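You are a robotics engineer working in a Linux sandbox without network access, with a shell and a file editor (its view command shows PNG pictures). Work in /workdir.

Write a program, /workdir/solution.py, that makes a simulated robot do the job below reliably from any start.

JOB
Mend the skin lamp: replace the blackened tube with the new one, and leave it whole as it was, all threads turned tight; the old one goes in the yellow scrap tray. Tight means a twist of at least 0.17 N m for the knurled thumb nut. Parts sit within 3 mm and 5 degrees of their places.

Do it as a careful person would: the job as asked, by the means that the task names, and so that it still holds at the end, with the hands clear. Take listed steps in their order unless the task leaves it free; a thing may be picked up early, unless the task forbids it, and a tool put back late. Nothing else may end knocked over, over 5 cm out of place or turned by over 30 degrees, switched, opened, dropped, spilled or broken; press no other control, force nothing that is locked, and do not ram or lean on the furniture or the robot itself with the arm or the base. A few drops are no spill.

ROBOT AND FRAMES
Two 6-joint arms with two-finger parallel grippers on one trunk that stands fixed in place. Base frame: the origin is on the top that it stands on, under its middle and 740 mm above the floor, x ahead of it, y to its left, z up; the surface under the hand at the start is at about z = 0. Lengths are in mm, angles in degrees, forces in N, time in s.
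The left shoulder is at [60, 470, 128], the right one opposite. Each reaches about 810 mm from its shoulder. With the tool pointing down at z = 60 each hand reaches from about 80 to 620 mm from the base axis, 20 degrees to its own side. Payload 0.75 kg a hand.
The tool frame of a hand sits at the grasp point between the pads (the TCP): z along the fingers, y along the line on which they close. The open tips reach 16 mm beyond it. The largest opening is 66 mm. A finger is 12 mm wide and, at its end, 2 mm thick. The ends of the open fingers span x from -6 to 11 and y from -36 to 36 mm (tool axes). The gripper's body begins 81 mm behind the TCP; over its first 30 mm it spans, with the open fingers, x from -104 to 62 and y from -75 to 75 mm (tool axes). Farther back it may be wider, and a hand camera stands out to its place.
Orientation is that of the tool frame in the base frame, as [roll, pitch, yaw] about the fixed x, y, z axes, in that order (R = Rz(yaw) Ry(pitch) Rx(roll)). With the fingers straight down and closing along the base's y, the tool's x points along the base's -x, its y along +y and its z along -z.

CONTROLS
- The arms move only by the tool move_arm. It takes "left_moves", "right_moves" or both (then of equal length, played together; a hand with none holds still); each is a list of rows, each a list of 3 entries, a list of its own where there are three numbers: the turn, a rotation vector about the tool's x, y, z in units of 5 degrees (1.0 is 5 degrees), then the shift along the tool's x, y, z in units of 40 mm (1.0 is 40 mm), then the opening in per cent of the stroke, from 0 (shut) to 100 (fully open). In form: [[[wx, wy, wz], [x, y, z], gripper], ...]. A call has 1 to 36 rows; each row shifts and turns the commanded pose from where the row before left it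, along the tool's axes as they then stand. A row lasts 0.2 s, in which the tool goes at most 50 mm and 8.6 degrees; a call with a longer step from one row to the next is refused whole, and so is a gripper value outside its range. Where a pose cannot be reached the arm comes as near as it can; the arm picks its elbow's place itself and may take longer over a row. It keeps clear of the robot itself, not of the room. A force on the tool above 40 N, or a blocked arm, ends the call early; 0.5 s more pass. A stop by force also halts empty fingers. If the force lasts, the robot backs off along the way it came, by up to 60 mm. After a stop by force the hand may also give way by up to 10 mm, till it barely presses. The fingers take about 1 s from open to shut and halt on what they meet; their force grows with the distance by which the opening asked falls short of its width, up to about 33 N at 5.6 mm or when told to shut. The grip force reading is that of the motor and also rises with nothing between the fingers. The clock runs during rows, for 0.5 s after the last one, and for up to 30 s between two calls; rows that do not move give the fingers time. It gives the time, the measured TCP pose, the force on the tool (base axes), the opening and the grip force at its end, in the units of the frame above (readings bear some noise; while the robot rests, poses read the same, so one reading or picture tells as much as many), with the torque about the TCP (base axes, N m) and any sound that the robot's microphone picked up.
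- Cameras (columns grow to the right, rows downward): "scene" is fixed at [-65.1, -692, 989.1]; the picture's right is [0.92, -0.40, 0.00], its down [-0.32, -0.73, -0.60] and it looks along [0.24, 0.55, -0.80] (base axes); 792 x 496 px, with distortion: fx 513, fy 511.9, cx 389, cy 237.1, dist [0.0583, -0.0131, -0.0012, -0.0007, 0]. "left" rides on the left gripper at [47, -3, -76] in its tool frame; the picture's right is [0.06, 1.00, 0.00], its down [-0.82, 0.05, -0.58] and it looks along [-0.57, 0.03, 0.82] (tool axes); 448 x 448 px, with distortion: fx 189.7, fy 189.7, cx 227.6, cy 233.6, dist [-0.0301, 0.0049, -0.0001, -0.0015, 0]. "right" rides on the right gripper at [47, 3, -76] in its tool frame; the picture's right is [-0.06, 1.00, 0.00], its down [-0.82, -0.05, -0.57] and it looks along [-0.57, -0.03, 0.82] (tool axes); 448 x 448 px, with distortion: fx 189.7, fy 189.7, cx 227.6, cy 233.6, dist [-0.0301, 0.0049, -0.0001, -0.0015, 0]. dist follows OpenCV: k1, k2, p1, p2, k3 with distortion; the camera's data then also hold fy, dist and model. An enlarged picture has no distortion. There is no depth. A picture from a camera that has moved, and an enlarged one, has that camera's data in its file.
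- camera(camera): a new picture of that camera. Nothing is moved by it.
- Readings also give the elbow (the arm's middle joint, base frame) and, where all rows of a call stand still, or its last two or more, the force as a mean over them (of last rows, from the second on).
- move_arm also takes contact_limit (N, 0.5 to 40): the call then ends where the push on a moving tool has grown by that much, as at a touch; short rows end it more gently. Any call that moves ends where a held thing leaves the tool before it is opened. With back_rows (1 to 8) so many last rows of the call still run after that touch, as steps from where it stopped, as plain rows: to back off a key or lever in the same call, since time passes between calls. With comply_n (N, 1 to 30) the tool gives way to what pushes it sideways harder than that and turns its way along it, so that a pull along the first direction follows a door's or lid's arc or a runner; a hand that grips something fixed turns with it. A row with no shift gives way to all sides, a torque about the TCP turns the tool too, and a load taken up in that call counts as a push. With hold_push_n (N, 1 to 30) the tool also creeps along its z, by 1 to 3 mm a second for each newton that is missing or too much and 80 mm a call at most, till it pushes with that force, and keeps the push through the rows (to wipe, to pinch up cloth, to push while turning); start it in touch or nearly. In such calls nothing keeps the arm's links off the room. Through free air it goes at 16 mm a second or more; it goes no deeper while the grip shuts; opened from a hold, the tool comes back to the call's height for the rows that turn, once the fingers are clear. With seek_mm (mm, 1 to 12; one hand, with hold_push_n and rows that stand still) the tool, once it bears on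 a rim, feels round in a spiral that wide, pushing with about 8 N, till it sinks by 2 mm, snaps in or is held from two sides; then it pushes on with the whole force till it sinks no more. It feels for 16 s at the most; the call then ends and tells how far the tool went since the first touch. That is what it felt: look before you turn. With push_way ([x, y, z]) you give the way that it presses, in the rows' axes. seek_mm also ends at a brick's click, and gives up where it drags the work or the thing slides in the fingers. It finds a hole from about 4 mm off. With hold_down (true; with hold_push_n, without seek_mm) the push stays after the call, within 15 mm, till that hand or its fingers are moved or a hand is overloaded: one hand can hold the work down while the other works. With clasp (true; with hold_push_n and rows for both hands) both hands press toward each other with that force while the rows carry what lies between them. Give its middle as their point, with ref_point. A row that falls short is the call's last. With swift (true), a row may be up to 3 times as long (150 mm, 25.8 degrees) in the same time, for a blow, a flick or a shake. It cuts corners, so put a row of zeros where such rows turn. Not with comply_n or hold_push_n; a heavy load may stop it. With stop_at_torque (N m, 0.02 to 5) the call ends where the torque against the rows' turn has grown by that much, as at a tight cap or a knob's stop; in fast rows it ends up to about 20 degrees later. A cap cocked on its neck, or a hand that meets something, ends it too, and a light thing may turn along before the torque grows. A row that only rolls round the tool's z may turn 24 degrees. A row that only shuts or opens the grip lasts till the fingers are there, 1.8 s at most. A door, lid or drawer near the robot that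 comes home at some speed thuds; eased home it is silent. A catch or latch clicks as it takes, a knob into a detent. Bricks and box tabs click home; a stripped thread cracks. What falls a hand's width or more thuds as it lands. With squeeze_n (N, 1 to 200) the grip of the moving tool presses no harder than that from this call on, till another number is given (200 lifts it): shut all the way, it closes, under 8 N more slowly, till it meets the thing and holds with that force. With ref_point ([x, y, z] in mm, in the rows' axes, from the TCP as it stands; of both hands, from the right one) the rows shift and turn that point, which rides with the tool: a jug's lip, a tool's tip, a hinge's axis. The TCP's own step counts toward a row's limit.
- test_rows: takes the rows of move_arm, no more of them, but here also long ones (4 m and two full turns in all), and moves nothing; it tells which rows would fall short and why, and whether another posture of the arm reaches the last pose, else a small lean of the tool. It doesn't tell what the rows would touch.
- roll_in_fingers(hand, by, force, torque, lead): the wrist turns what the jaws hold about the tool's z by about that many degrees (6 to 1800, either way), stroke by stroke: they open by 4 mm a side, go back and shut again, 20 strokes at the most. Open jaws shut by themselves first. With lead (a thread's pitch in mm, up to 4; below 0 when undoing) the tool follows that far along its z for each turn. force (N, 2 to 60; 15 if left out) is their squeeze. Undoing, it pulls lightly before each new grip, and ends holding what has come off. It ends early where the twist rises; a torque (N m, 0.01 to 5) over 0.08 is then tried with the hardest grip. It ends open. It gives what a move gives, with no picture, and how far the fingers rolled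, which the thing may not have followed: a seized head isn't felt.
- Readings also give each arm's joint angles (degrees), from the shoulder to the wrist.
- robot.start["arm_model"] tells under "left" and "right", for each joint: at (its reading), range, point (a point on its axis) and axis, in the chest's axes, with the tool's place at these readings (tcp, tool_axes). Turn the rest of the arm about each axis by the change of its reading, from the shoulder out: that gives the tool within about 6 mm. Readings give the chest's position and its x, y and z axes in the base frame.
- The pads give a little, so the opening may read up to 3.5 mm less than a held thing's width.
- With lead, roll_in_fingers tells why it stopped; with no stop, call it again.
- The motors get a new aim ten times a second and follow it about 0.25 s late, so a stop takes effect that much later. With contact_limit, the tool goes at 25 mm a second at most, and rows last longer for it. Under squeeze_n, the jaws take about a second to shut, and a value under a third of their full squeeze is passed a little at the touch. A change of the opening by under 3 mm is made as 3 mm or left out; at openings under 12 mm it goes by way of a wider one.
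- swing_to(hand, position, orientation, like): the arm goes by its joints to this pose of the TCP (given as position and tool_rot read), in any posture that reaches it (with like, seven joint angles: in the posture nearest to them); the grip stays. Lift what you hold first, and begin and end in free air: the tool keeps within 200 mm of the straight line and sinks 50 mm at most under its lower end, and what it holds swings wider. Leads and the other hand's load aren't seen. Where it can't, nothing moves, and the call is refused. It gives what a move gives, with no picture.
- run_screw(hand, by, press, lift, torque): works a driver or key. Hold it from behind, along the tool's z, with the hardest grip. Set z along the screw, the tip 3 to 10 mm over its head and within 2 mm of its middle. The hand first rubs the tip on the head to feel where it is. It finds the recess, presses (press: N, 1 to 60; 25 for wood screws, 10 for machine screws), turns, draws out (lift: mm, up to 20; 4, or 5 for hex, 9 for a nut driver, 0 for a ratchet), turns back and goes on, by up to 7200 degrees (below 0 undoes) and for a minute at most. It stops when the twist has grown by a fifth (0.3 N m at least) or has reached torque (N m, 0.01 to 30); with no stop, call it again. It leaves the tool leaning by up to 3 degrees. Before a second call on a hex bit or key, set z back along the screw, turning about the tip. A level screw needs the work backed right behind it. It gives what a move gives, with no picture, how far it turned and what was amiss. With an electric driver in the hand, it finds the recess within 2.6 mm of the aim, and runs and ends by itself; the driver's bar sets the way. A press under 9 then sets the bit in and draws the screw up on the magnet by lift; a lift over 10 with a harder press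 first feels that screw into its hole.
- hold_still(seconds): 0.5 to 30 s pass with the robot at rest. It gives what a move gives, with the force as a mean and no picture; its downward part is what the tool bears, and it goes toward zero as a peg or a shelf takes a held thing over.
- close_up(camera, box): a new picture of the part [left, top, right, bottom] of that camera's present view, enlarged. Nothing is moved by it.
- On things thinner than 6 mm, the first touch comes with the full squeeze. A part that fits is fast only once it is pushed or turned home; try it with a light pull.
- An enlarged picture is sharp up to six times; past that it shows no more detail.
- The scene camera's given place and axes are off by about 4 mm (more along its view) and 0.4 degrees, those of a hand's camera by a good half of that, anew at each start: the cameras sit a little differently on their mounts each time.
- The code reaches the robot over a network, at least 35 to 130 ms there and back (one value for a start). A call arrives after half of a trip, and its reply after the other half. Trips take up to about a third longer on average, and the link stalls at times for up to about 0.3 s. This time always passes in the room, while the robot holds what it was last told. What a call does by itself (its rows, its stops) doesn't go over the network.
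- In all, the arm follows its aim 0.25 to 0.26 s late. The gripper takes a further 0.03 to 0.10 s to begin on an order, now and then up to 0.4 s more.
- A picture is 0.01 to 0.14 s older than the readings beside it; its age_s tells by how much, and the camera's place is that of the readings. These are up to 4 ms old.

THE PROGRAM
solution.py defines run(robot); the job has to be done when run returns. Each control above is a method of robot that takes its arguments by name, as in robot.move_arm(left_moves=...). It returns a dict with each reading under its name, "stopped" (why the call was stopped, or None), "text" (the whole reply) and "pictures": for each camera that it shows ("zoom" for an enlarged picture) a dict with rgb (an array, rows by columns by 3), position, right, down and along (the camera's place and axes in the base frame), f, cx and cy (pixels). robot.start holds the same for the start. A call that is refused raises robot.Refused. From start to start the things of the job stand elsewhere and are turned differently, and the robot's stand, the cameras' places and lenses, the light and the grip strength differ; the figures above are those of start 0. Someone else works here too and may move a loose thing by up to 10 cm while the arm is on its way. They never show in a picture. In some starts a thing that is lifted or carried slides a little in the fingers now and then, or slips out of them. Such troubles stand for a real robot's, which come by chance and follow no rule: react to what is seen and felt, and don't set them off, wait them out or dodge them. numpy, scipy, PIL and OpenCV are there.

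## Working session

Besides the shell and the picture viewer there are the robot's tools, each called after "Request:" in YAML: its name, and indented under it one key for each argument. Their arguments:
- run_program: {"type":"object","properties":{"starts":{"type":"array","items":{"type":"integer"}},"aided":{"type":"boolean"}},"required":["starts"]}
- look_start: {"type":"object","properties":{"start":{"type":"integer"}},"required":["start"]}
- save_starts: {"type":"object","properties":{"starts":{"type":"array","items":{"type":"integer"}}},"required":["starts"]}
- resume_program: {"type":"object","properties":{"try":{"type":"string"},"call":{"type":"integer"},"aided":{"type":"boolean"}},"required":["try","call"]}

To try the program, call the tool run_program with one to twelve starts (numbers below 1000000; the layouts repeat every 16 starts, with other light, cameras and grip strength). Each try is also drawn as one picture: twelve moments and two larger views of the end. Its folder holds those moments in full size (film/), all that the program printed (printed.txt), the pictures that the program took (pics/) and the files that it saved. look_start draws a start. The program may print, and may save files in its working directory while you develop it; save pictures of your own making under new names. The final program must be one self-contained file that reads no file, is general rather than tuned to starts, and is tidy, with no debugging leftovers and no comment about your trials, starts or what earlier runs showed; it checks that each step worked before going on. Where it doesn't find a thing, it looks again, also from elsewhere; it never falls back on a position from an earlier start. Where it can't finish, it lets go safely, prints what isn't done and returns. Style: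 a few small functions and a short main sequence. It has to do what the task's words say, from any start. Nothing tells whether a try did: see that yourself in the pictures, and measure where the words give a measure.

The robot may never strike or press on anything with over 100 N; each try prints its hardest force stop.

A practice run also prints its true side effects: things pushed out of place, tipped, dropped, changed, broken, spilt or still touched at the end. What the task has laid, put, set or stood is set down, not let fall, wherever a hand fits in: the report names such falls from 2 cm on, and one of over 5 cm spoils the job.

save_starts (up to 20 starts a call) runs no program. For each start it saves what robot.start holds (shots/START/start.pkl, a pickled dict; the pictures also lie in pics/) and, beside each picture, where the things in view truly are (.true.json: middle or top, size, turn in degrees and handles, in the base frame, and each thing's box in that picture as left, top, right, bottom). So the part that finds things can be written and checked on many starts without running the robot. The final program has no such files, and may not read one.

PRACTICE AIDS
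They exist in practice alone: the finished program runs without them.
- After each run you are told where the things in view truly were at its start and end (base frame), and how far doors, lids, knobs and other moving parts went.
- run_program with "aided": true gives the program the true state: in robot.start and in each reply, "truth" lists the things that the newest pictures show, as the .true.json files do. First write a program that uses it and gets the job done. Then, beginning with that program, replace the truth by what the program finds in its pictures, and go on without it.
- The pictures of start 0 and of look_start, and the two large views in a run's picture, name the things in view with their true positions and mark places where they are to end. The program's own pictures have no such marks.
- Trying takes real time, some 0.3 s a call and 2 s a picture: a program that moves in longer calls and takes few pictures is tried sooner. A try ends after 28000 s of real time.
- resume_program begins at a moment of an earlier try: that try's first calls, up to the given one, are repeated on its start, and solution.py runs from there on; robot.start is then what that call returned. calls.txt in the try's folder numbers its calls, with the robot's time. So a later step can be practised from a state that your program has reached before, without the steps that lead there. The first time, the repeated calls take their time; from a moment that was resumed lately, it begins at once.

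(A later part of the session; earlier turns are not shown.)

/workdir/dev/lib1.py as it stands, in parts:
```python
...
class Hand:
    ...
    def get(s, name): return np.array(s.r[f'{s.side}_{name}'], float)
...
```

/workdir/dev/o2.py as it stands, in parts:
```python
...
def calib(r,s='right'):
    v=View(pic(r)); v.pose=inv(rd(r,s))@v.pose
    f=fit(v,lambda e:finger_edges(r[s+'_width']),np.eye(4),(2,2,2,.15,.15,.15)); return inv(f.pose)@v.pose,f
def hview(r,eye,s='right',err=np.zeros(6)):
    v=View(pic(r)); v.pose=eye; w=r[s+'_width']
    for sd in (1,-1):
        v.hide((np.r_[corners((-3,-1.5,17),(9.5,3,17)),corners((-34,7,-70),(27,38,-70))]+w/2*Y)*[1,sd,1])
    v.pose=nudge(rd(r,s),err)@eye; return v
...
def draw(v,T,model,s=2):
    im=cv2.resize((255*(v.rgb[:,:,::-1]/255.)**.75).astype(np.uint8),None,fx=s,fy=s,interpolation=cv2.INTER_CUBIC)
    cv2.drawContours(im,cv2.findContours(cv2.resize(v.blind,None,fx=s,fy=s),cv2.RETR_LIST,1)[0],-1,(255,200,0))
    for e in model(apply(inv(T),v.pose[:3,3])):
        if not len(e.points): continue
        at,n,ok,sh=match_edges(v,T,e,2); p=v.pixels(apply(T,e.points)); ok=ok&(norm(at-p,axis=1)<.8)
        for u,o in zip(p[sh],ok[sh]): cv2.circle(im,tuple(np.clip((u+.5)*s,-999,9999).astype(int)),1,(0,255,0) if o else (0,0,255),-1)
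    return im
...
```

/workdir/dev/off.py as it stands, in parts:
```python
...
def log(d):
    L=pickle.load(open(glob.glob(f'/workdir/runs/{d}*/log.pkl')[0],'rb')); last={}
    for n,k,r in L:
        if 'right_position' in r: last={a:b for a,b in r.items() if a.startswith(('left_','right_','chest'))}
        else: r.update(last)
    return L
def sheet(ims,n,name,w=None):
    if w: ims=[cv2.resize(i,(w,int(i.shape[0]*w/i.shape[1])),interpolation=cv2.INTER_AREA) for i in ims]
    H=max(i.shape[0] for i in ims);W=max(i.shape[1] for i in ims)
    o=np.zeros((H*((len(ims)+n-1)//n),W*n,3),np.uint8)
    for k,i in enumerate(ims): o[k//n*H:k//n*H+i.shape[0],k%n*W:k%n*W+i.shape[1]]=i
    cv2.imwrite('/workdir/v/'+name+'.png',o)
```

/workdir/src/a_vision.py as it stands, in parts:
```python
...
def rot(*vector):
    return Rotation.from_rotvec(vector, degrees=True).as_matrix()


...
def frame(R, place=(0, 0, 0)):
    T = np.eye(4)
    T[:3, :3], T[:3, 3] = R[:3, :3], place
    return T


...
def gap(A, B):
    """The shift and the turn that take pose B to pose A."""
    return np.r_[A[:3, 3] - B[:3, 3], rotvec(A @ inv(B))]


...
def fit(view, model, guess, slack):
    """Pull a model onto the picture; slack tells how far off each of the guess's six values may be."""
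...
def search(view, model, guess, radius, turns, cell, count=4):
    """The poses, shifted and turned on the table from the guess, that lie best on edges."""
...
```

```bash
cd /workdir/dev && cat off.py && cat o2.py && cat t2.py && cat t3.py && cat pv.py; ls ../runs
```

```text
import numpy as np, cv2, json, pickle, glob
from scipy.spatial.transform import Rotation as Rot
np.set_printoptions(precision=2,suppress=True,linewidth=180)
def loadpic(n):
    d=json.load(open(n.replace('.png','.json'))); d={k:(np.array(v) if isinstance(v,list) else v) for k,v in d.items()}; d['rgb']=cv2.imread(n)[:,:,::-1].copy(); return d
def proj(p,X):
    R=np.array([p['right'],p['down'],p['along']]); c=(np.asarray(X,float)-p['position'])@R.T
    x=c[...,0]/c[...,2]; y=c[...,1]/c[...,2]
    if 'dist' in p:
        k1,k2,p1,p2,k3=p['dist']; r=x*x+y*y; s=1+k1*r+k2*r*r+k3*r**3
        x,y=x*s+2*p1*x*y+p2*(r+2*x*x), y*s+p1*(r+2*y*y)+2*p2*x*y
    return np.stack([x*p['f']+p['cx'],y*p.get('fy',p['f'])+p['cy']],-1)
def ortho(p,x0,x1,y0,y1,z,s=4,grid=10):
    # columns: y ; rows: x
    ys=np.arange(y0,y1,1/s); xs=np.arange(x0,x1,1/s)
    Y,X=np.meshgrid(ys,xs); uv=proj(p,np.stack([X,Y,np.full_like(X,z)],-1)).astype(np.float32)
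    im=cv2.remap(p['rgb'][:,:,::-1].copy(),uv[...,0],uv[...,1],cv2.INTER_LINEAR)
    return im
def log(d):
    L=pickle.load(open(glob.glob(f'/workdir/runs/{d}*/log.pkl')[0],'rb')); last={}
    for n,k,r in L:
        if 'right_position' in r: last={a:b for a,b in r.items() if a.startswith(('left_','right_','chest'))}
        else: r.update(last)
    return L
def sheet(ims,n,name,w=None):
    if w: ims=[cv2.resize(i,(w,int(i.shape[0]*w/i.shape[1])),interpolation=cv2.INTER_AREA) for i in ims]
    H=max(i.shape[0] for i in ims);W=max(i.shape[1] for i in ims)
    o=np.zeros((H*((len(ims)+n-1)//n),W*n,3),np.uint8)
    for k,i in enumerate(ims): o[k//n*H:k//n*H+i.shape[0],k%n*W:k%n*W+i.shape[1]]=i
    cv2.imwrite('/workdir/v/'+name+'.png',o)
import sys,time; sys.path.insert(0,'/workdir/dev'); sys.path.insert(0,'/workdir/src')
from off import *
from a_vision import *
STARTS=[16, 17, 18, 21, 22, 23, 24, 25, 27, 28, 30, 31]
def rd(r,s='right'): return frame(Rot.from_euler('xyz',r[s+'_tool_rot'],degrees=True).as_matrix(),r[s+'_position'])
def pic(r): return list(r['pictures'].values())[0]
def calib(r,s='right'):
    v=View(pic(r)); v.pose=inv(rd(r,s))@v.pose
    f=fit(v,lambda e:finger_edges(r[s+'_width']),np.eye(4),(2,2,2,.15,.15,.15)); return inv(f.pose)@v.pose,f
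def hview(r,eye,s='right',err=np.zeros(6)):
    v=View(pic(r)); v.pose=eye; w=r[s+'_width']
    for sd in (1,-1):
        v.hide((np.r_[corners((-3,-1.5,17),(9.5,3,17)),corners((-34,7,-70),(27,38,-70))]+w/2*Y)*[1,sd,1])
    v.pose=nudge(rd(r,s),err)@eye; return v
def tr(L,name,i=None):
    o=[o for n,k,r in L[:None if i is None else i+1] for o in r.get('truth',[]) if name in o['name'] and 'centre' in o][-1]
    return frame(rot(0,0,o['yaw']),o['centre'])
def draw(v,T,model,s=2):
    im=cv2.resize((255*(v.rgb[:,:,::-1]/255.)**.75).astype(np.uint8),None,fx=s,fy=s,interpolation=cv2.INTER_CUBIC)
    cv2.drawContours(im,cv2.findContours(cv2.resize(v.blind,None,fx=s,fy=s),cv2.RETR_LIST,1)[0],-1,(255,200,0))
    for e in model(apply(inv(T),v.pose[:3,3])):
        if not len(e.points): continue
        at,n,ok,sh=match_edges(v,T,e,2); p=v.pixels(apply(T,e.points)); ok=ok&(norm(at-p,axis=1)<.8)
        for u,o in zip(p[sh],ok[sh]): cv2.circle(im,tuple(np.clip((u+.5)*s,-999,9999).astype(int)),1,(0,255,0) if o else (0,0,255),-1)
    return im
def g180(A,B):
    d=gap(A,B)
    return d if abs(d[5])<90 else gap(A@frame(rot(0,0,180)),B)
from o2 import *
def pins(v,T):
    P=np.array([[(e*u,y,0) for u in (69,71,73) for y in np.arange(-3,3.1,1)] for e in (1,-1)])
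    return sample(v.maps['warm'],v.pixels(apply(T,P))).max().round(2)
for s in STARTS:
    L=log(f'016_start{s}'); eye,f=calib(L[6][2]); out=f'{s} '
    v=View(pic(L[9][2])); f=fit(v,tray_edges,level(tr(L,'tray'),0),(10,10,2,.5,.5,5)); out+=f'tray {f.share:.2f}'
    T=level(tr(L,'cover'),0); v=hview(L[11][2],eye)
    F=sorted((fit(v,cover_edges,G,(20,20,8,4,4,5)) for G in search(v,cover_edges,T,150,np.arange(-90,90,5),4)),key=lambda f:-f.count)
    out+=f' cover {[round(float(f.share),2) for f in F]}'
    T=tr(L,'new')
    for i,R in ((8,400),(19,130),(21,30)):
        v=hview(L[i][2],eye)
        F=sorted((fit(v,tube_edges,G,(20,20,8,6,6,5)) for G in search(v,tube_edges,level(T,10),R,np.arange(-90,90,5),2)),key=lambda f:-f.count)
        wrong=[f for f in F if norm(g180(f.pose,T)[:2])>60]
        out+=f' | {g180(F[0].pose,T)[:3].round()} p{np.degrees(F[0].pose[2,0]):.0f} {F[0].count} {pins(v,F[0].pose):.2f} w {[(int(f.count),float(f"{pins(v,f.pose):.2f}")) for f in wrong[:1]]}'
    print(out)
from o2 import *
L7=log('007'); eye,f=calib(L7[3][2]); err=np.array([0,7.5,.7,1.2,-3.5,3.3]); ims=[]
for run,i,place in (('012',21,(272,-203,0)),('012',23,(272,-203,0)),('012',18,(272,-203,0)),('012',29,None),('012',41,None),('012',39,None),('013',3,None),('016_start24',17,(134,-217,45)),('016_start17',17,(134,-217,45)),('016_start22',17,(134,-217,45))):
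    L=log(run); r=L[i][2]; e=eye if run<'016' else calib(L[6][2])[0]; v=hview(r,e,err=err if run<'016' else np.zeros(6)); tool=v.pose@inv(e)
    G=shift(*(place or apply(tool,(0,0,16))))
    F=sorted((fit(v,nut_edges,G,(5,5,5,1,1,.1)) for G in search(v,nut_edges,G,25 if place else 6,[0],.5)),key=lambda f:-f.count)
    print(run,i,[int(f.count) for f in F],F[0].pose[:3,3],apply(inv(tool),F[0].pose[:3,3]),rotvec(F[0].pose)); ims.append(draw(v,F[0].pose,nut_edges,1)[30:430,:384])
sheet(ims,5,'a')
for run,i in (('012',2),('012',6),('012',10),('012',15),('012',9),('012',18)):
    r=log(run)[i][2]; v=hview(r,eye,err=err); G=frame(rot(0,0,91),(131,-135,0)); f=fit(v,lens_edges,G,(5,5,1,.05,.05,3)); print(run,i,gap(f.pose,G),f.count,round(f.share,2))
for run,i in (('009',1),('010',5),('010',32),('011',4),('011',18)):
    r=log(run)[i][2]; v=hview(r,eye,err=err); G=frame(rot(0,0,91),(131,-135,0))
    F=sorted((fit(v,body_edges,G,(20,20,8,4,4,5)) for G in search(v,body_edges,G,130,np.arange(-90,90,4),2)),key=lambda f:-f.count); f=F[0]; print(run,i,gap(f.pose,G),f.count,[round(float(f.share),2) for f in F])
for s in STARTS:
    L=log(f'016_start{s}'); e,f=calib(L[6][2]); v=hview(L[13][2],e); T=level(tr(L,'cover'),0)
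    f=max((fit(v,cover_edges,G,(20,20,8,4,4,5)) for G in search(v,cover_edges,T,50,np.arange(-10,10,5),4)),key=lambda f:f.count)
    g=fit(v,lens_edges,f.pose,(5,5,1,.05,.05,3)); print(s,gap(g.pose,f.pose)[[0,1,2,5]],round(g.share,2),end='; ')
import sys; sys.path.insert(0,'/workdir/dev')
from off import *
L=log(sys.argv[1])
if len(sys.argv)==2: print([(i,n[:2],k['camera'][0]) for i,(n,k,r) in enumerate(L) if 'camera' in k])
else:
    ims=[]
    for i in map(int,sys.argv[3:]):
        im=list(L[i][2]['pictures'].values())[0]['rgb'][:,:,::-1]; im=(255*(im/255.)**.75).astype(np.uint8).copy(); cv2.putText(im,str(i),(5,20),0,.7,(0,0,255),2); ims.append(im)
    sheet(ims,int(sys.argv[2]),'a')
002_start2
002_start4
003_start4
004_start10
004_start8
005_start10
006_start10
007_start10
008_start10
009_start10
010_start10
011_start10
012_start10
013_start10
014_start10
015_start10
016_start16
016_start17
016_start18
016_start21
016_start22
016_start23
016_start24
016_start25
016_start27
016_start28
016_start30
016_start31
```

View /workdir/start0/pics/000_scene.png

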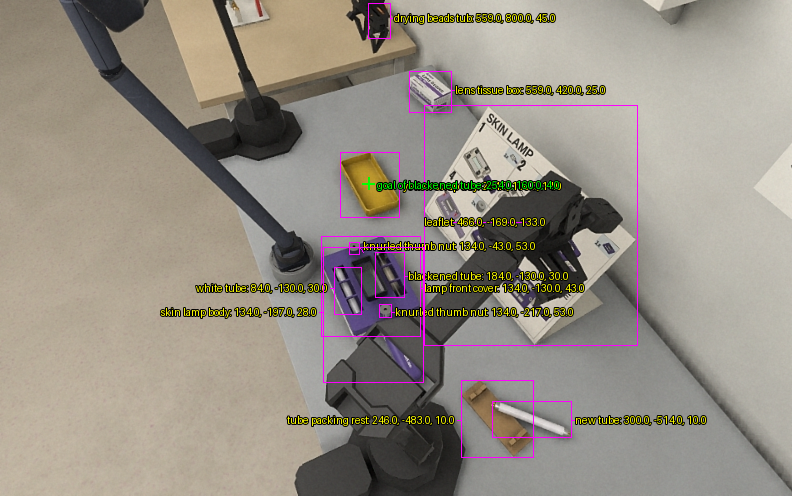

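```bash
cd /workdir/dev && python pv.py 016_start24 3 8 11 13 17 19 21; python -c "
from off import *
L=log('016_start24')
for i,(n,k,r) in enumerate(L): print(i,n,{a:b for a,b in k.items() if 'moves' not in a}, r.get('right_position'), r.get('right_tool_rot'))
for o in L[0][2]['truth']: print(o)
print(L[1][2]['text'])
"; cat e.py
```

```text
0 start {} [285.8, -348.8, 272.4] [-179.6, -0.5, 180.0]
1 move_arm {} [285.9, -348.7, 272.4] [-179.6, -0.5, 180.0]
2 move_arm {} [285.9, -348.7, 272.4] [-179.6, -0.5, 180.0]
3 close_up {'camera': 'left', 'box': [130, 110, 330, 310]} [285.9, -348.7, 272.4] [-179.6, -0.5, 180.0]
4 move_arm {} [298.7, -599.1, 327.6] [179.6, -0.2, 179.9]
5 move_arm {} [299.2, -600.0, 327.9] [179.5, -0.3, 179.9]
6 close_up {'camera': 'right', 'box': [130, 110, 330, 310]} [299.2, -600.0, 327.9] [179.5, -0.3, 179.9]
7 move_arm {} [299.2, -600.0, 327.9] [179.5, -0.3, 179.9]
8 camera {'camera': 'right'} [299.2, -600.0, 327.9] [179.5, -0.3, 179.9]
9 camera {'camera': 'scene'} [299.2, -600.0, 327.9] [179.5, -0.3, 179.9]
10 move_arm {} [161.0, -175.0, 193.5] [-179.6, -1.4, -90.4]
11 camera {'camera': 'right'} [161.0, -175.0, 193.5] [-179.6, -1.4, -90.4]
12 move_arm {} [136.3, -156.0, 156.8] [-179.3, 0.6, -89.4]
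13 camera {'camera': 'right'} [136.3, -156.0, 156.8] [-179.3, 0.6, -89.4]
14 camera {'camera': 'right'} [136.3, -156.0, 156.8] [-179.3, 0.6, -89.4]
15 move_arm {} [130.0, -209.5, 100.5] [-178.7, 1.2, -89.8]
16 camera {'camera': 'right'} [130.0, -209.5, 100.5] [-178.7, 1.2, -89.8]
17 close_up {'camera': 'right', 'box': [170, 130, 290, 250]} [130.0, -209.5, 100.5] [-178.7, 1.2, -89.8]
18 move_arm {} [320.7, -364.1, 161.8] [179.6, 0.2, -155.6]
19 camera {'camera': 'right'} [320.7, -364.1, 161.8] [179.6, 0.2, -155.6]
20 move_arm {} [354.8, -349.4, 79.2] [179.9, 2.2, -155.7]
21 camera {'camera': 'right'} [354.8, -349.4, 79.2] [179.9, 2.2, -155.7]
{'name': 'lamp front cover', 'centre': [134.0, -130.0, 43.0], 'size': [200.0, 152.0, 44.0], 'yaw': -90.0, 'tilt': 0, 'foot_top_z': [22.0, 65.0]}
{'name': 'white tube', 'centre': [84.0, -130.0, 30.0], 'size': [148.0, 16.0, 16.0], 'yaw': -90.0, 'tilt': 0, 'foot_top_z': [22.0, 38.0]}
{'name': 'new tube', 'centre': [350.0, -358.0, 10.0], 'size': [148.0, 16.0, 16.0], 'yaw': 24.0, 'tilt': 12, 'foot_top_z': [-2.0, 21.0]}
{'name': 'knurled thumb nut', 'centre': [134.0, -43.0, 53.0], 'size': [25.0, 24.0, 16.0], 'yaw': -90.0, 'tilt': 0, 'foot_top_z': [45.0, 61.0]}
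{'name': 'knurled thumb nut', 'centre': [134.0, -217.0, 53.0], 'size': [25.0, 24.0, 16.0], 'yaw': -90.0, 'tilt': 0, 'foot_top_z': [45.0, 61.0]}
{'name': 'blackened tube', 'centre': [184.0, -130.0, 30.0], 'size': [148.0, 16.0, 16.0], 'yaw': -90.0, 'tilt': 0, 'foot_top_z': [22.0, 38.0]}
{'name': 'yellow scrap tray', 'top': [254.0, 160.0, 4.0], 'size': [182.0, 82.0], 'yaw': -90.0}
{'name': 'tube packing rest', 'centre': [266.0, -400.0, 10.0], 'size': [140.0, 50.0, 20.0], 'yaw': -79.0, 'tilt': 0, 'foot_top_z': [0.0, 20.0]}
{'name': 'lens tissue box', 'centre': [559.0, 420.0, 25.0], 'size': [120.0, 65.0, 50.0], 'yaw': -79.0, 'tilt': 0, 'foot_top_z': [0.0, 50.0]}
{'name': 'skin lamp body', 'centre': [134.0, -198.0, 28.0], 'size': [335.0, 152.0, 56.0], 'yaw': -90.0, 'tilt': 0, 'foot_top_z': [0.0, 56.0]}
{'name': 'leaflet', 'centre': [495.0, -86.0, 133.0], 'size': [420.0, 193.0, 265.0], 'yaw': -89.0, 'tilt': 0, 'foot_top_z': [0.0, 265.0]}
{'name': 'yellow scrap tray', 'centre': [254.0, 160.0, 14.0], 'size': [190.0, 90.0, 28.0], 'yaw': -90.0, 'tilt': 0, 'foot_top_z': [0.0, 28.0]}
{'name': 'drying beads tub', 'centre': [559.0, 800.0, 45.0], 'size': [72.0, 70.0, 90.0], 'yaw': -102.0, 'tilt': 0, 'foot_top_z': [0.0, 90.0]}
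clock: 0.8
left_position: [382.2, 470.8, 259.5]
left_tool_rot: [-180.0, -0.4, -179.8]
left_contact_force: [10.1, 1.0, 5.2]
left_moment: [-0.03, 0.27, -0.03]
left_width: 66.1
left_grasp_force: 0.1
left_joint angles: [-0.2, -6.6, 0.0, 91.6, 0.0, 95.5, 0.0]
left_elbow: [85.1, 470.0, 433.0]
right_position: [285.9, -348.7, 272.4]
right_tool_rot: [-179.6, -0.5, 180.0]
right_contact_force: [2.4, 1.8, 3.4]
right_moment: [-0.18, 0.1, -0.05]
right_width: 66.1
right_grasp_force: 0.1
right_joint angles: [28.3, -18.4, 0.0, 100.7, -0.1, 98.5, 28.2]
right_elbow: [26.0, -488.2, 431.1]
left joints allow a turn about the tool's z of: [170.0, -170.0]
chest position: [0.1, -0.1, 128.1]
chest axes: [[1.0, 0.0, 0.0], [0.0, 1.0, 0.0], [0.0, 0.0, 1.0]]
def main(robot):
    h,l=Hand(robot,'right'),Hand(robot,'left')
    LAMP=frame(rot([0,0,90]),[134,-130,0])
    l.go(frame(down(0),(380,470,260))); l.jaws(40); l.calibrate()
    h.go(frame(down(0),(300,-600,330))); h.jaws(40); h.calibrate(); h.jaws(66); h.view(); robot.camera(camera='scene')
    t=[o for n,k,r in LOG for o in r.get('truth',[]) if o['name']=='new tube'][0]
    h.go(frame(down(90),(160,-170,200))); h.view()
    h.go(frame(down(90),(134,-160,150))); loc(h,cover,LAMP,(10,5),True); loc(h,cover,LAMP,(10,5),True)
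    h.settle(frame(down(90),(134,-217,100))); loc(h,cover,LAMP,(4,1),True); h.view([170,130,290,250]); show('nut',h)
    a=(t['yaw']+60)%180-60
    h.go(frame(down(60),(200,-300,170)),frame(down(a),(*t['centre'][:2],170))@shift(25,0,0)); h.view()
    h.settle(frame(down(a),(*t['centre'][:2],70))); h.view(); show('tube',h)
```

View /workdir/v/a.png

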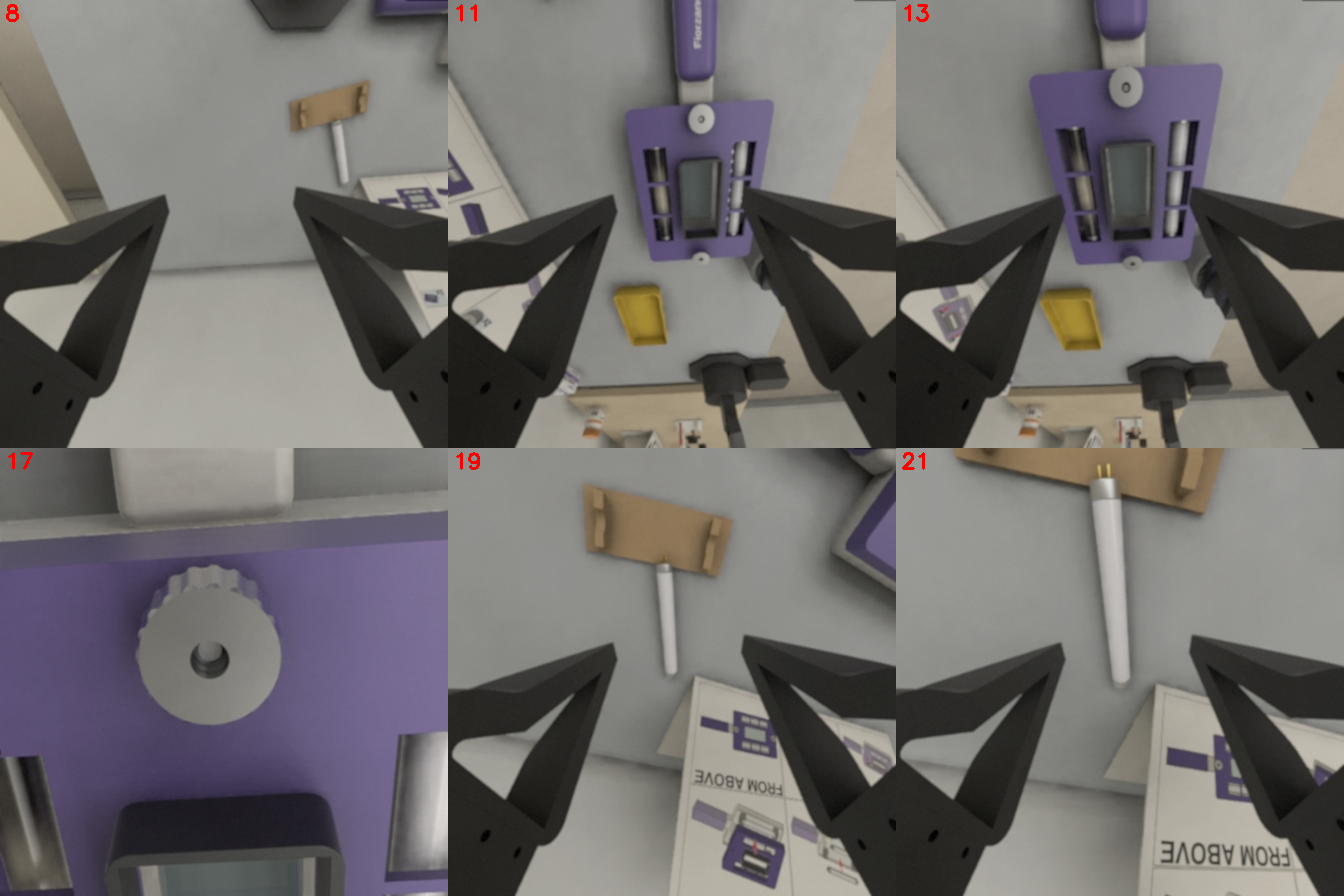

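```bash
cd /workdir && ls v; python - <<'E'
import json,glob
for s in range(16):
    seen={}
    for f in glob.glob(f'shots/{s}/pics/*.true.json'):
        d=json.load(open(f))
        for o in (d if isinstance(d,list) else d.get('things',d.get('truth',[]))):
            if 'centre' in o: seen[o['name']]=(o['centre'],o.get('yaw'),o.get('tilt'))
    print(s,*[f"{k[:9]}:{[int(x) for x in seen[k][0]]},{seen[k][1]:.0f}" for k in ('lamp front cover','blackened tube','yellow scrap tray','new tube','tube packing rest','leaflet') if k in seen], seen.get('new tube',[0,0,0])[2])
E
ls runs/004_start8/pics runs/003_start4/pics | head -60
```

```text
a.png
b.png
m0.png
m1.png
m2.png
m3.png
0 lamp fron:[134, -130, 43],-90 blackened:[184, -130, 30],-90 yellow sc:[254, 160, 14],-90 new tube:[300, -514, 10],135 tube pack:[246, -483, 10],-77 leaflet:[466, -169, 133],-83 8
1 lamp fron:[134, -130, 43],-90 blackened:[184, -130, 30],-90 yellow sc:[254, 160, 14],-90 new tube:[304, -340, 8],-90 tube pack:[254, -470, 10],-90 leaflet:[442, -153, 133],-86 0
2 lamp fron:[134, -130, 43],-90 blackened:[184, -130, 30],-90 yellow sc:[254, 160, 14],-90 new tube:[313, -467, 11],177 tube pack:[269, -473, 10],-99 leaflet:[463, -195, 133],-78 11
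3 lamp fron:[134, -130, 43],-90 blackened:[184, -130, 30],-90 yellow sc:[254, 160, 14],-90 new tube:[350, -445, 8],-61 tube pack:[254, -470, 10],-90 leaflet:[443, -125, 133],-97 0
4 lamp fron:[134, -130, 43],-90 blackened:[184, -130, 30],-90 yellow sc:[254, 160, 14],-90 new tube:[296, -231, 8],-109 tube pack:[254, -470, 10],-90 0
5 lamp fron:[134, -130, 43],-90 blackened:[184, -130, 30],-90 yellow sc:[254, 160, 14],-90 new tube:[265, -341, 8],86 tube pack:[219, -477, 10],-98 leaflet:[452, -223, 133],-102 0
6 lamp fron:[134, -130, 43],-90 blackened:[184, -130, 30],-90 yellow sc:[254, 160, 14],-90 new tube:[337, -359, 11],-17 tube pack:[372, -406, 10],-124 2
7 lamp fron:[134, -130, 43],-90 blackened:[184, -130, 30],-90 yellow sc:[254, 160, 14],-90 new tube:[298, -407, 12],-154 tube pack:[315, -374, 10],-93 leaflet:[494, -112, 133],-81 11
8 lamp fron:[134, -130, 43],-90 blackened:[184, -130, 30],-90 yellow sc:[254, 160, 14],-90 new tube:[350, -358, 10],24 tube pack:[266, -400, 10],-79 leaflet:[495, -86, 133],-89 12
9 lamp fron:[134, -130, 43],-90 blackened:[184, -130, 30],-90 yellow sc:[254, 160, 14],-90 new tube:[222, -646, 8],46 tube pack:[193, -511, 10],-110 leaflet:[471, -217, 133],-81 94
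10 lamp fron:[134, -130, 43],-90 blackened:[184, -130, 30],-90 yellow sc:[254, 160, 14],-90 new tube:[302, -351, 8],-165 tube pack:[306, -488, 10],-66 leaflet:[476, -16, 133],-91 97
11 lamp fron:[134, -130, 43],-90 blackened:[184, -130, 30],-90 yellow sc:[254, 160, 14],-90 new tube:[296, -394, 10],-90 tube pack:[275, -460, 10],-67 leaflet:[473, -198, 133],-97 7
12 lamp fron:[134, -130, 43],-90 blackened:[184, -130, 30],-90 yellow sc:[254, 160, 14],-90 new tube:[280, -277, 8],133 tube pack:[254, -470, 10],-90 leaflet:[497, -143, 133],-87 0
13 lamp fron:[134, -130, 43],-90 blackened:[184, -130, 30],-90 yellow sc:[254, 160, 14],-90 new tube:[325, -401, 8],81 tube pack:[254, -470, 10],-90 leaflet:[482, -243, 133],-96 0
14 lamp fron:[134, -130, 43],-90 blackened:[184, -130, 30],-90 yellow sc:[254, 160, 14],-90 new tube:[333, -493, 8],97 tube pack:[254, -470, 10],-90 leaflet:[449, -168, 133],-86 0
15 lamp fron:[134, -130, 43],-90 blackened:[184, -130, 30],-90 yellow sc:[254, 160, 14],-90 new tube:[304, -391, 16],78 tube pack:[286, -497, 10],-97 leaflet:[475, -283, 133],-94 13
runs/003_start4/pics:
000_left.json
000_left.png
000_right.json
000_right.png
000_scene.json
000_scene.png
007_right.json
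007_right.png
037_right.json
037_right.png
039_right.json
039_right.png
040_scene.json
040_scene.png
042_right.json
042_right.png
044_right.json
044_right.png
046_right.json
046_right.png
048_right.json
048_right.png

runs/004_start8/pics:
000_left.json
000_left.png
000_right.json
000_right.png
000_scene.json
000_scene.png
002_right.json
002_right.png
005_right.json
005_right.png
007_right.json
007_right.png
010_right.json
010_right.png
012_right.json
012_right.png
014_right.json
014_right.png
017_right.json
017_right.png
019_right.json
019_right.png
022_right.json
022_right.png
024_right.json
024_right.png
026_right.json
026_right.png
029_right.json
029_right.png
031_right.json
031_right.png
033_right.json
033_right.png
036_right.json
```

```bash
cd /workdir && ls runs/002_start2/pics runs/002_start4/pics | grep png; ls runs/002_start4
```

```text
000_left.png
000_right.png
000_scene.png
001_zoom.png
002_zoom.png
003_zoom.png
000_left.png
000_right.png
000_scene.png
001_zoom.png
002_zoom.png
003_zoom.png
004_zoom.png
005_zoom.png
006_zoom.png
007_zoom.png
calls.txt
film
film.png
lamp.png
leaf.png
leaf2.png
leaf3.png
nut.png
pics
printed.txt
rz.png
rz2.png
solution.py
```

View /workdir/runs/002_start4/leaf.png

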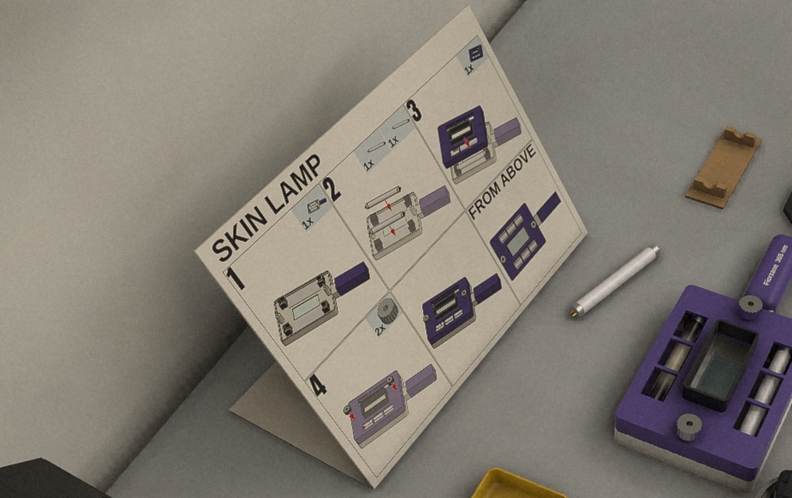

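```bash
cd /workdir/runs && for r in 007 009 010 011 012 014 015; do echo "=== $r"; sed -n '/^def main/,$p' ${r}_start10/solution.py; done
```

```text
=== 007
def main(robot):
    h=Hand(robot,'right')
    h.go(frame(down(90),(260,-400,170))); h.jaws(40); h.calibrate(); h.grip=100
    h.go(frame(down(90),(134,-190,170))); h.locate(cover,LAMP)
    for y,py in ((-43,-50),(-217,-200)):
        h.grip=100
        T=frame(down(-80),(134,y,85)); align(h,T)
        h.jaws(34)
        h.by(0,0,-20,step=6); h.locate(cover,LAMP,(3,1.5)); print('down',gap(h.pose(),T))
        for i in range(7):
            h.jaws(0,squeeze_n=15)
            roll(h,-325,-.9)
            h.jaws(32)
            roll(h,325)
        h.jaws(0); roll(h,-170); show('held',h)
        h.view([170,130,290,250])
        for i in range(3):
            h.by(0,0,10,step=5); show('lift',h); h.locate(cover,LAMP,(3,1.5)); h.view([170,130,290,250]); truth('nut','cover')
        h.go(frame(down(90),(270,py,100)));h.go(frame(down(90),(270,py,35)));h.locate(cover,LAMP,(3,1.5))
        h.by(0,0,-25,step=2,contact_limit=6); show('touch',h); h.view(); truth('nut')
        h.jaws(40); h.by(0,0,40); h.view(); h.view([170,130,290,250]); truth('nut');h.by(0,0,50)
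    h.grip=100
    h.go(frame(down(90),(134,-217,100))); h.view(); h.view([170,130,290,250])
    T=frame(down(90),(134,-130,90)); align(h,T)
    h.by(0,0,-25,step=6); h.view(); h.jaws(0,squeeze_n=200); show('hood',h); h.view()
    for i in range(3):
        h.by(0,0,15,step=5); show('lift',h); h.view(); truth('cover','body')
    robot.camera(camera='scene')
    h.go(frame(down(90),(250,-300,115)),frame(down(45),(400,-500,115)),frame(down(0),(420,-680,115)),step=20); show('carry',h)
    h.by(0,0,-50); h.by(0,0,-40,step=2,contact_limit=6); show('touch',h); h.view(); truth('cover')
    h.jaws(66); h.by(0,0,50); h.view(); truth('cover'); h.by(0,0,80); h.view()
    h.go(frame(down(45),(330,-400,170)))
    robot.close_up(camera='scene',box=[410,175,570,320])
    h.go(frame(down(90),(134,-190,170))); h.view(); h.view([130,100,330,300])
    for p,a in (((134,-130,130),90),((184,-130,110),90),((184,-130,75),90),((184,-180,100),90),((184,-130,110),0),((184,-70,100),0)):
        h.go(frame(down(a),p)); h.view(); h.view([130,100,330,300])
    h.go(frame(down(90),(184,-130,110))); show('end',h)
=== 009
def main(robot):
    LAMP=frame(rot([0,0,90]),[133,-143,0])
    h,l=resume(robot); h.error=np.array([1.8,8,.3,1,-3.6,3.1])
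    loc(h,body,LAMP)
    T=frame(down(-80,-10),apply(LAMP,[-62,-20,80])); h.go(shift(0,0,30)@T); loc(h,body,LAMP); exact(h,T,1); loc(h,body,LAMP); h.jaws(0)
    T=frame(down(-80,-10),apply(LAMP,[-62,-20,45]))@shift(-3,0,-16); exact(h,T,1)
    h.by(0,0,-20,step=8); h.by(0,0,-25,step=3,contact_limit=8); show('touch',h)
    l.go(frame(down(-50),(250,300,220))); l.jaws(40); l.calibrate(); l.grip=100
    G=frame(down(-90,40),apply(LAMP,[10,-50,30]))@shift(-3,0,-7)
    l.go(shift(0,120,110)@G); loc(l,body,LAMP,(8,4),True)
    l.go(shift(0,20,50)@G); loc(l,body,LAMP,(5,2),True); 
    exact(l,shift(0,0,30)@G,1); loc(l,body,LAMP); l.jaws(30); exact(l,shift(0,0,30)@G,1)
    l.by(0,0,-30,step=8); show('at',l); robot.camera(camera='scene')
    h.play([[[0,0,0],[0,0,0],0]]*8,hold_push_n=25,hold_down=True); show('hold',h)
    l.jaws(0,squeeze_n=200); show('grip',l); l.view()
    for i in range(9):
        l.by(0,0,5,step=3); show('pull',l); h.r=l.r; print('      ',h.pose()[:3,3],h.get('contact_force')); l.view(); truth('black','body')
    l.by(0,0,30)
    h.r=l.r; h.by(0,0,60); show('off',h); l.r=h.r
    G=frame(down(-90,40),(254,170,12))@shift(-3,0,-7)
    l.go(shift(0,0,70)@G,step=20); l.view(); l.go(shift(0,0,20)@G); l.by(0,0,-35,step=2,contact_limit=6); show('tray',l); l.view(); truth('black')
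    l.jaws(30); l.by(0,0,80); l.go(frame(down(-50),(250,330,220))); show('end',l)
=== 010
def main(robot):
    LAMP=frame(rot([0,0,91]),[131,-135.5,0])
    h,l=resume(robot); h.error=np.array([1.8,8,.3,1,-3.6,3.1])
    h.grip=100
    h.by(0,0,70); h.go(frame(down(15),(150,-280,150))); h.view(); h.go(frame(down(60),(150,-250,150))); loc(h,body,LAMP,(8,4),True)
    O=frame(rot([0,0,15]),(302,-351,8))
    for u,z in ((-120,100),(-80,50),(-40,80),(0,70),(0,40)):
        exact(h,frame(down(15),apply(O,[u,0,z])),1.5,2); show('look',h); h.view(); h.view([150,100,310,260])
    h.jaws(36); h.by(0,0,-18,step=6); h.by(0,0,-30,step=2,contact_limit=6); show('touch',h); h.view()
    h.jaws(0,squeeze_n=200); show('grip',h); h.view(); truth('new')
    h.by(0,0,50); h.view(); truth('new'); h.view([150,50,310,210])
    G=frame(down(91),apply(LAMP,[0,-50,30]))@shift(-3,0,-8)
    h.go(frame(down(50),(240,-250,110)),shift(0,0,60)@G); loc(h,body,LAMP,(5,2),True); truth('new','body')
    exact(h,shift(0,0,25)@G); loc(h,body,LAMP); truth('new','body'); h.view([100,30,350,280]); show('end',h)
=== 011
def main(robot):
    LAMP=frame(rot([0,0,91]),[131,-135.5,0])
    h,l=resume(robot); h.error=np.array([0.12,7.97,0.52,0.99,-2.93,3.8]); h.grip=0
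    H=frame(rot([0,-3.5,0]),(-3.5,0,9))
    G=frame(down(91),apply(LAMP,[0,-50,30]))@inv(H)
    exact(h,shift(0,0,20)@G); loc(h,body,LAMP); exact(h,shift(0,0,20)@G);  h.view(); truth('new','body')
    h.by(0,0,-35,step=2,contact_limit=6); show('touch',h); print(gap(h.pose(),G)); h.view(); truth('new','body')
    for n in (10,18,25):
        h.play([[[0,0,0],[0,0,0],0]]*8,hold_push_n=n); show('push',h); print(gap(h.pose(),G)); h.view(); truth('new','body')
    h.jaws(26); show('open',h); h.view(); truth('new','body'); h.by(0,0,50); h.view(); truth('tube','body')
    h.view([150,20,310,180]);h.view([280,20,440,180])
    h.grip=100
    h.go(frame(down(90),(200,-300,150)),frame(down(45),(350,-500,150)),frame(down(0),(370,-690,150)))
    C=frame(rot([0,0,0]),(416,-698,-22))
    loc(h,cover,C,(10,5),True); loc(h,cover,C,(10,5),True)
    G=C@frame(down(0),(0,0,65))@shift(-3,0,0)
    exact(h,shift(0,0,25)@G,1,2); loc(h,cover,C); exact(h,shift(0,0,25)@G); h.by(0,0,-25,step=6); h.jaws(0,squeeze_n=200); show('hood',h); h.view()
    h.by(0,0,80); h.view(); truth('cover')
    h.error=np.array([0.12,7.97,0.52,0.99,-2.93,3.8])
    h.go(frame(down(45),(350,-500,130)),frame(down(90),(200,-300,130)),frame(down(91),(131,-270,130)),step=20); h.view(); truth('cover','body')
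    h.go(frame(down(91),(131,-200,130))); h.view(); truth('cover','body')
    exact(h,frame(down(91),(131,-135,115))); h.view(); truth('cover','body'); h.view([130,100,330,300]); robot.close_up(camera='scene',box=[410,175,570,320]); show('end',h)
=== 012
def main(robot):
    LAMP=frame(rot([0,0,91]),[131,-135,0])
    h,l=resume(robot); h.error=np.array([0.12,7.97,0.52,0.99,-2.93,3.8]); h.grip=0
    H=inv(frame(down(0),(0,0,65))@shift(-3,0,0))
    H=inhand(h,h.view(),cover,H); loc(h,lens,LAMP,(4,4,4,.5,.5,.5),box=[110,70,340,300])
    for i in range(2):
        exact(h,shift(0,0,19)@LAMP@inv(H),.5); H=inhand(h,h.view(),cover,H); loc(h,lens,LAMP,(4,4,4,.5,.5,.5),box=[110,70,340,300]); print('off',gap(h.pose()@H,LAMP)); truth('cover','body')
    h.by(0,0,-35,step=2,contact_limit=6); show('touch',h); H=inhand(h,h.view(),cover,H); print('off',gap(h.pose()@H,LAMP)); truth('cover','body')
    if gap(h.pose()@H,LAMP)[2]>3:
        still(h,8,hold_push_n=10,seek_mm=4); show('seek',h); H=inhand(h,h.view(),cover,H); print('off',gap(h.pose()@H,LAMP)); truth('cover','body')
    loc(h,lens,LAMP,(4,4,4,.5,.5,.5),box=[110,70,340,300]); print('off',gap(h.pose()@H,LAMP))
    h.jaws(66); h.by(0,0,60); loc(h,cover,LAMP); truth('cover','body'); e0=h.error.copy()
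    N=np.array([272,-203,16.])
    for i in range(2):
        exact(h,frame(down(90),N+[0,0,25])@shift(-3,0,0),1,2); N=apply(h.pose(),hole(h,h.pose()[2,3]-16)); print(N)
    h.jaws(34); exact(h,frame(down(90),N+[0,0,25])@shift(-3,0,0)); h.by(0,0,-35,step=2,contact_limit=6); show('table',h)
    h.jaws(0,squeeze_n=15); show('nut',h); h.by(0,0,70); P=hole(h,0); truth('nut')
    G=frame(down(90),apply(LAMP,[-87,0,72]))@shift(*-P)
    for i in range(2):
        exact(h,shift(0,0,5)@G,.5); loc(h,cover,LAMP); print('off',gap(h.pose(),G)); truth('nut','cover')
    h.by(0,0,-25,step=2,contact_limit=6); show('stud',h); print('off',gap(h.pose(),G)); hole(h,0); truth('nut')
    if gap(h.pose(),G)[2]>-3:
        still(h,8,hold_push_n=8,seek_mm=3); show('seek',h); print('off',gap(h.pose(),G)); hole(h,0); truth('nut')
    h.view(); truth('nut','cover'); show('end',h)
=== 014
def main(robot):
    LAMP=frame(rot([0,0,92]),[130.5,-134.5,0])
    h,l=resume(robot); h.error=np.array([-.2,7.8,0.7,1.4,-3.5,3.2]); h.grip=0
    h.by(0,0,40); P=np.array([2.26,-.12,0])
    G=frame(down(92),apply(LAMP,[-87,0,72]))@shift(*-P); h.go(shift(0,0,25)@G); loc(h,cover,LAMP,wide=True)
    exact(h,shift(0,20,5)@G,1); loc(h,cover,LAMP); h.view([170,130,290,250])
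    for i in range(1):
        exact(h,shift(0,0,3)@G,.5); loc(h,cover,LAMP); print('off',gap(h.pose(),G)); truth('nut','cover')
    h.by(0,0,-25,step=2,contact_limit=6); show('stud',h); print('off',gap(h.pose(),G)); h.view([170,130,290,250]); truth('nut')
    if gap(h.pose(),G)[2]>-3:
        still(h,8,hold_push_n=8,seek_mm=3); show('seek',h); print('off',gap(h.pose(),G)); h.view([170,130,290,250]); truth('nut')
    if gap(h.pose(),G)[2]>-3: return
    print(h.get('joint angles'))
    for i in range(9):
        if i: h.jaws(32); roll(h,-165-h.get('joint angles')[6]); h.jaws(0); show('grip',h)
        if h.get('width')<20: return
        roll(h,165-h.get('joint angles')[6],.9,per=16,stop_at_torque=.15); show('turn',h); print(h.get('joint angles')[6]); h.view(); truth('nut','cover')
        if h.r['stopped']: break
=== 015
def main(robot):
    h,l=resume(robot); h.error=np.array([-.2,7.8,0.7,1.4,-3.5,3.2]); h.grip=0
    h.jaws(32); T=frame(down(-80),h.pose()[:3,3]+[0,0,5]); exact(h,shift(2,0,15)@frame(h.pose(),h.pose()[:3,3]+[0,0,5])); h.by(0,0,-15,step=5)
    h.jaws(0,squeeze_n=200)
    def rep():
        h.view(); t=LOG[-1][2]['truth']
        print(h.get('joint angles')[6],h.get('moment'),h.get('contact_force'),h.get('width'),[(o['yaw']) for o in t if o['name'] in ('lamp front cover','knurled thumb nut') and o['centre'][2]>20],[x for x in h.r['text'].split('\n') if 'heard' in x],h.r['stopped'])
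    rep()
    for i in range(16): roll(h,4 if i<10 else 10); rep()
    print('back')
    for i in range(14): roll(h,-4 if i<10 else -10); rep()
```

```bash
cd /workdir/dev && cat > t4.py <<'E'
from o2 import *
import a_vision as A
L=log('009'); print([(i,n[:2],k['camera'][0]) for i,(n,k,r) in enumerate(L) if 'camera' in k])
ims=[]
i0=[i for i,(n,k,r) in enumerate(L) if n=='close_up' and k['camera']=='left'][0]
eye,f=calib(L[i0][2],'left')
for i,(n,k,r) in enumerate(L):
    if n=='camera' and k['camera']=='left' and (i<i0+6 or i>len(L)-9):
        v=hview(r,eye,'left'); T=frame(rot(0,0,90),(254,160,0))
        F=sorted((fit(v,tray_edges,G,(20,20,8,4,4,5)) for G in search(v,tray_edges,T,60,np.arange(-20,20,5),2)),key=lambda f:-f.count)
        print(i,r['left_position'],gap(F[0].pose,T),F[0].count,F[0].share); ims.append(draw(v,F[0].pose,tray_edges,2))
for s in (24,17):
    L=log(f'016_start{s}'); eye,f=calib(L[6][2]); v=hview(L[13][2],eye); T=frame(rot(0,0,90),(254,160,0))
    F=sorted((fit(v,tray_edges,G,(20,20,8,4,4,5)) for G in search(v,tray_edges,T,100,np.arange(-20,20,5),2)),key=lambda f:-f.count)
    print(gap(F[0].pose,T),F[0].count,F[0].share); ims.append(draw(v,F[0].pose,tray_edges,6)[1500:2396,600:1496])
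sheet(ims,3,'a',640)
E
python t4.py
```

```text
[(1, 'ca', 'r'), (3, 'ca', 'r'), (6, 'ca', 'r'), (15, 'cl', 'l'), (17, 'ca', 'l'), (19, 'ca', 'l'), (24, 'ca', 'l'), (28, 'ca', 's'), (31, 'ca', 'l'), (33, 'ca', 'l'), (35, 'ca', 'l'), (37, 'ca', 'l'), (39, 'ca', 'l'), (41, 'ca', 'l'), (43, 'ca', 'l'), (45, 'ca', 'l'), (47, 'ca', 'l'), (49, 'ca', 'l'), (53, 'ca', 'l'), (56, 'ca', 'l')]
17 [182.5, -6.3, 146.6] [-10. -60.   0.   0.   0.  10.] 0 0.0
19 [185.2, -111.1, 93.4] [-60. -60.   0.   0.   0. -20.] 0 0.0
53 [260.0, 167.7, 103.2] [  7.46 -11.28   2.62  -1.47   0.33   3.8 ] 33 0.2773109243697479
56 [262.2, 170.9, 25.7] [56.  8.  0.  0.  0.  5.] 0 0.0
[ 4.49 22.81  1.92  0.95 -1.37  0.37] 73 0.4397590361445783
[-18.83 -46.67  -4.86  -2.65   3.76  -0.41] 74 0.4713375796178344
```

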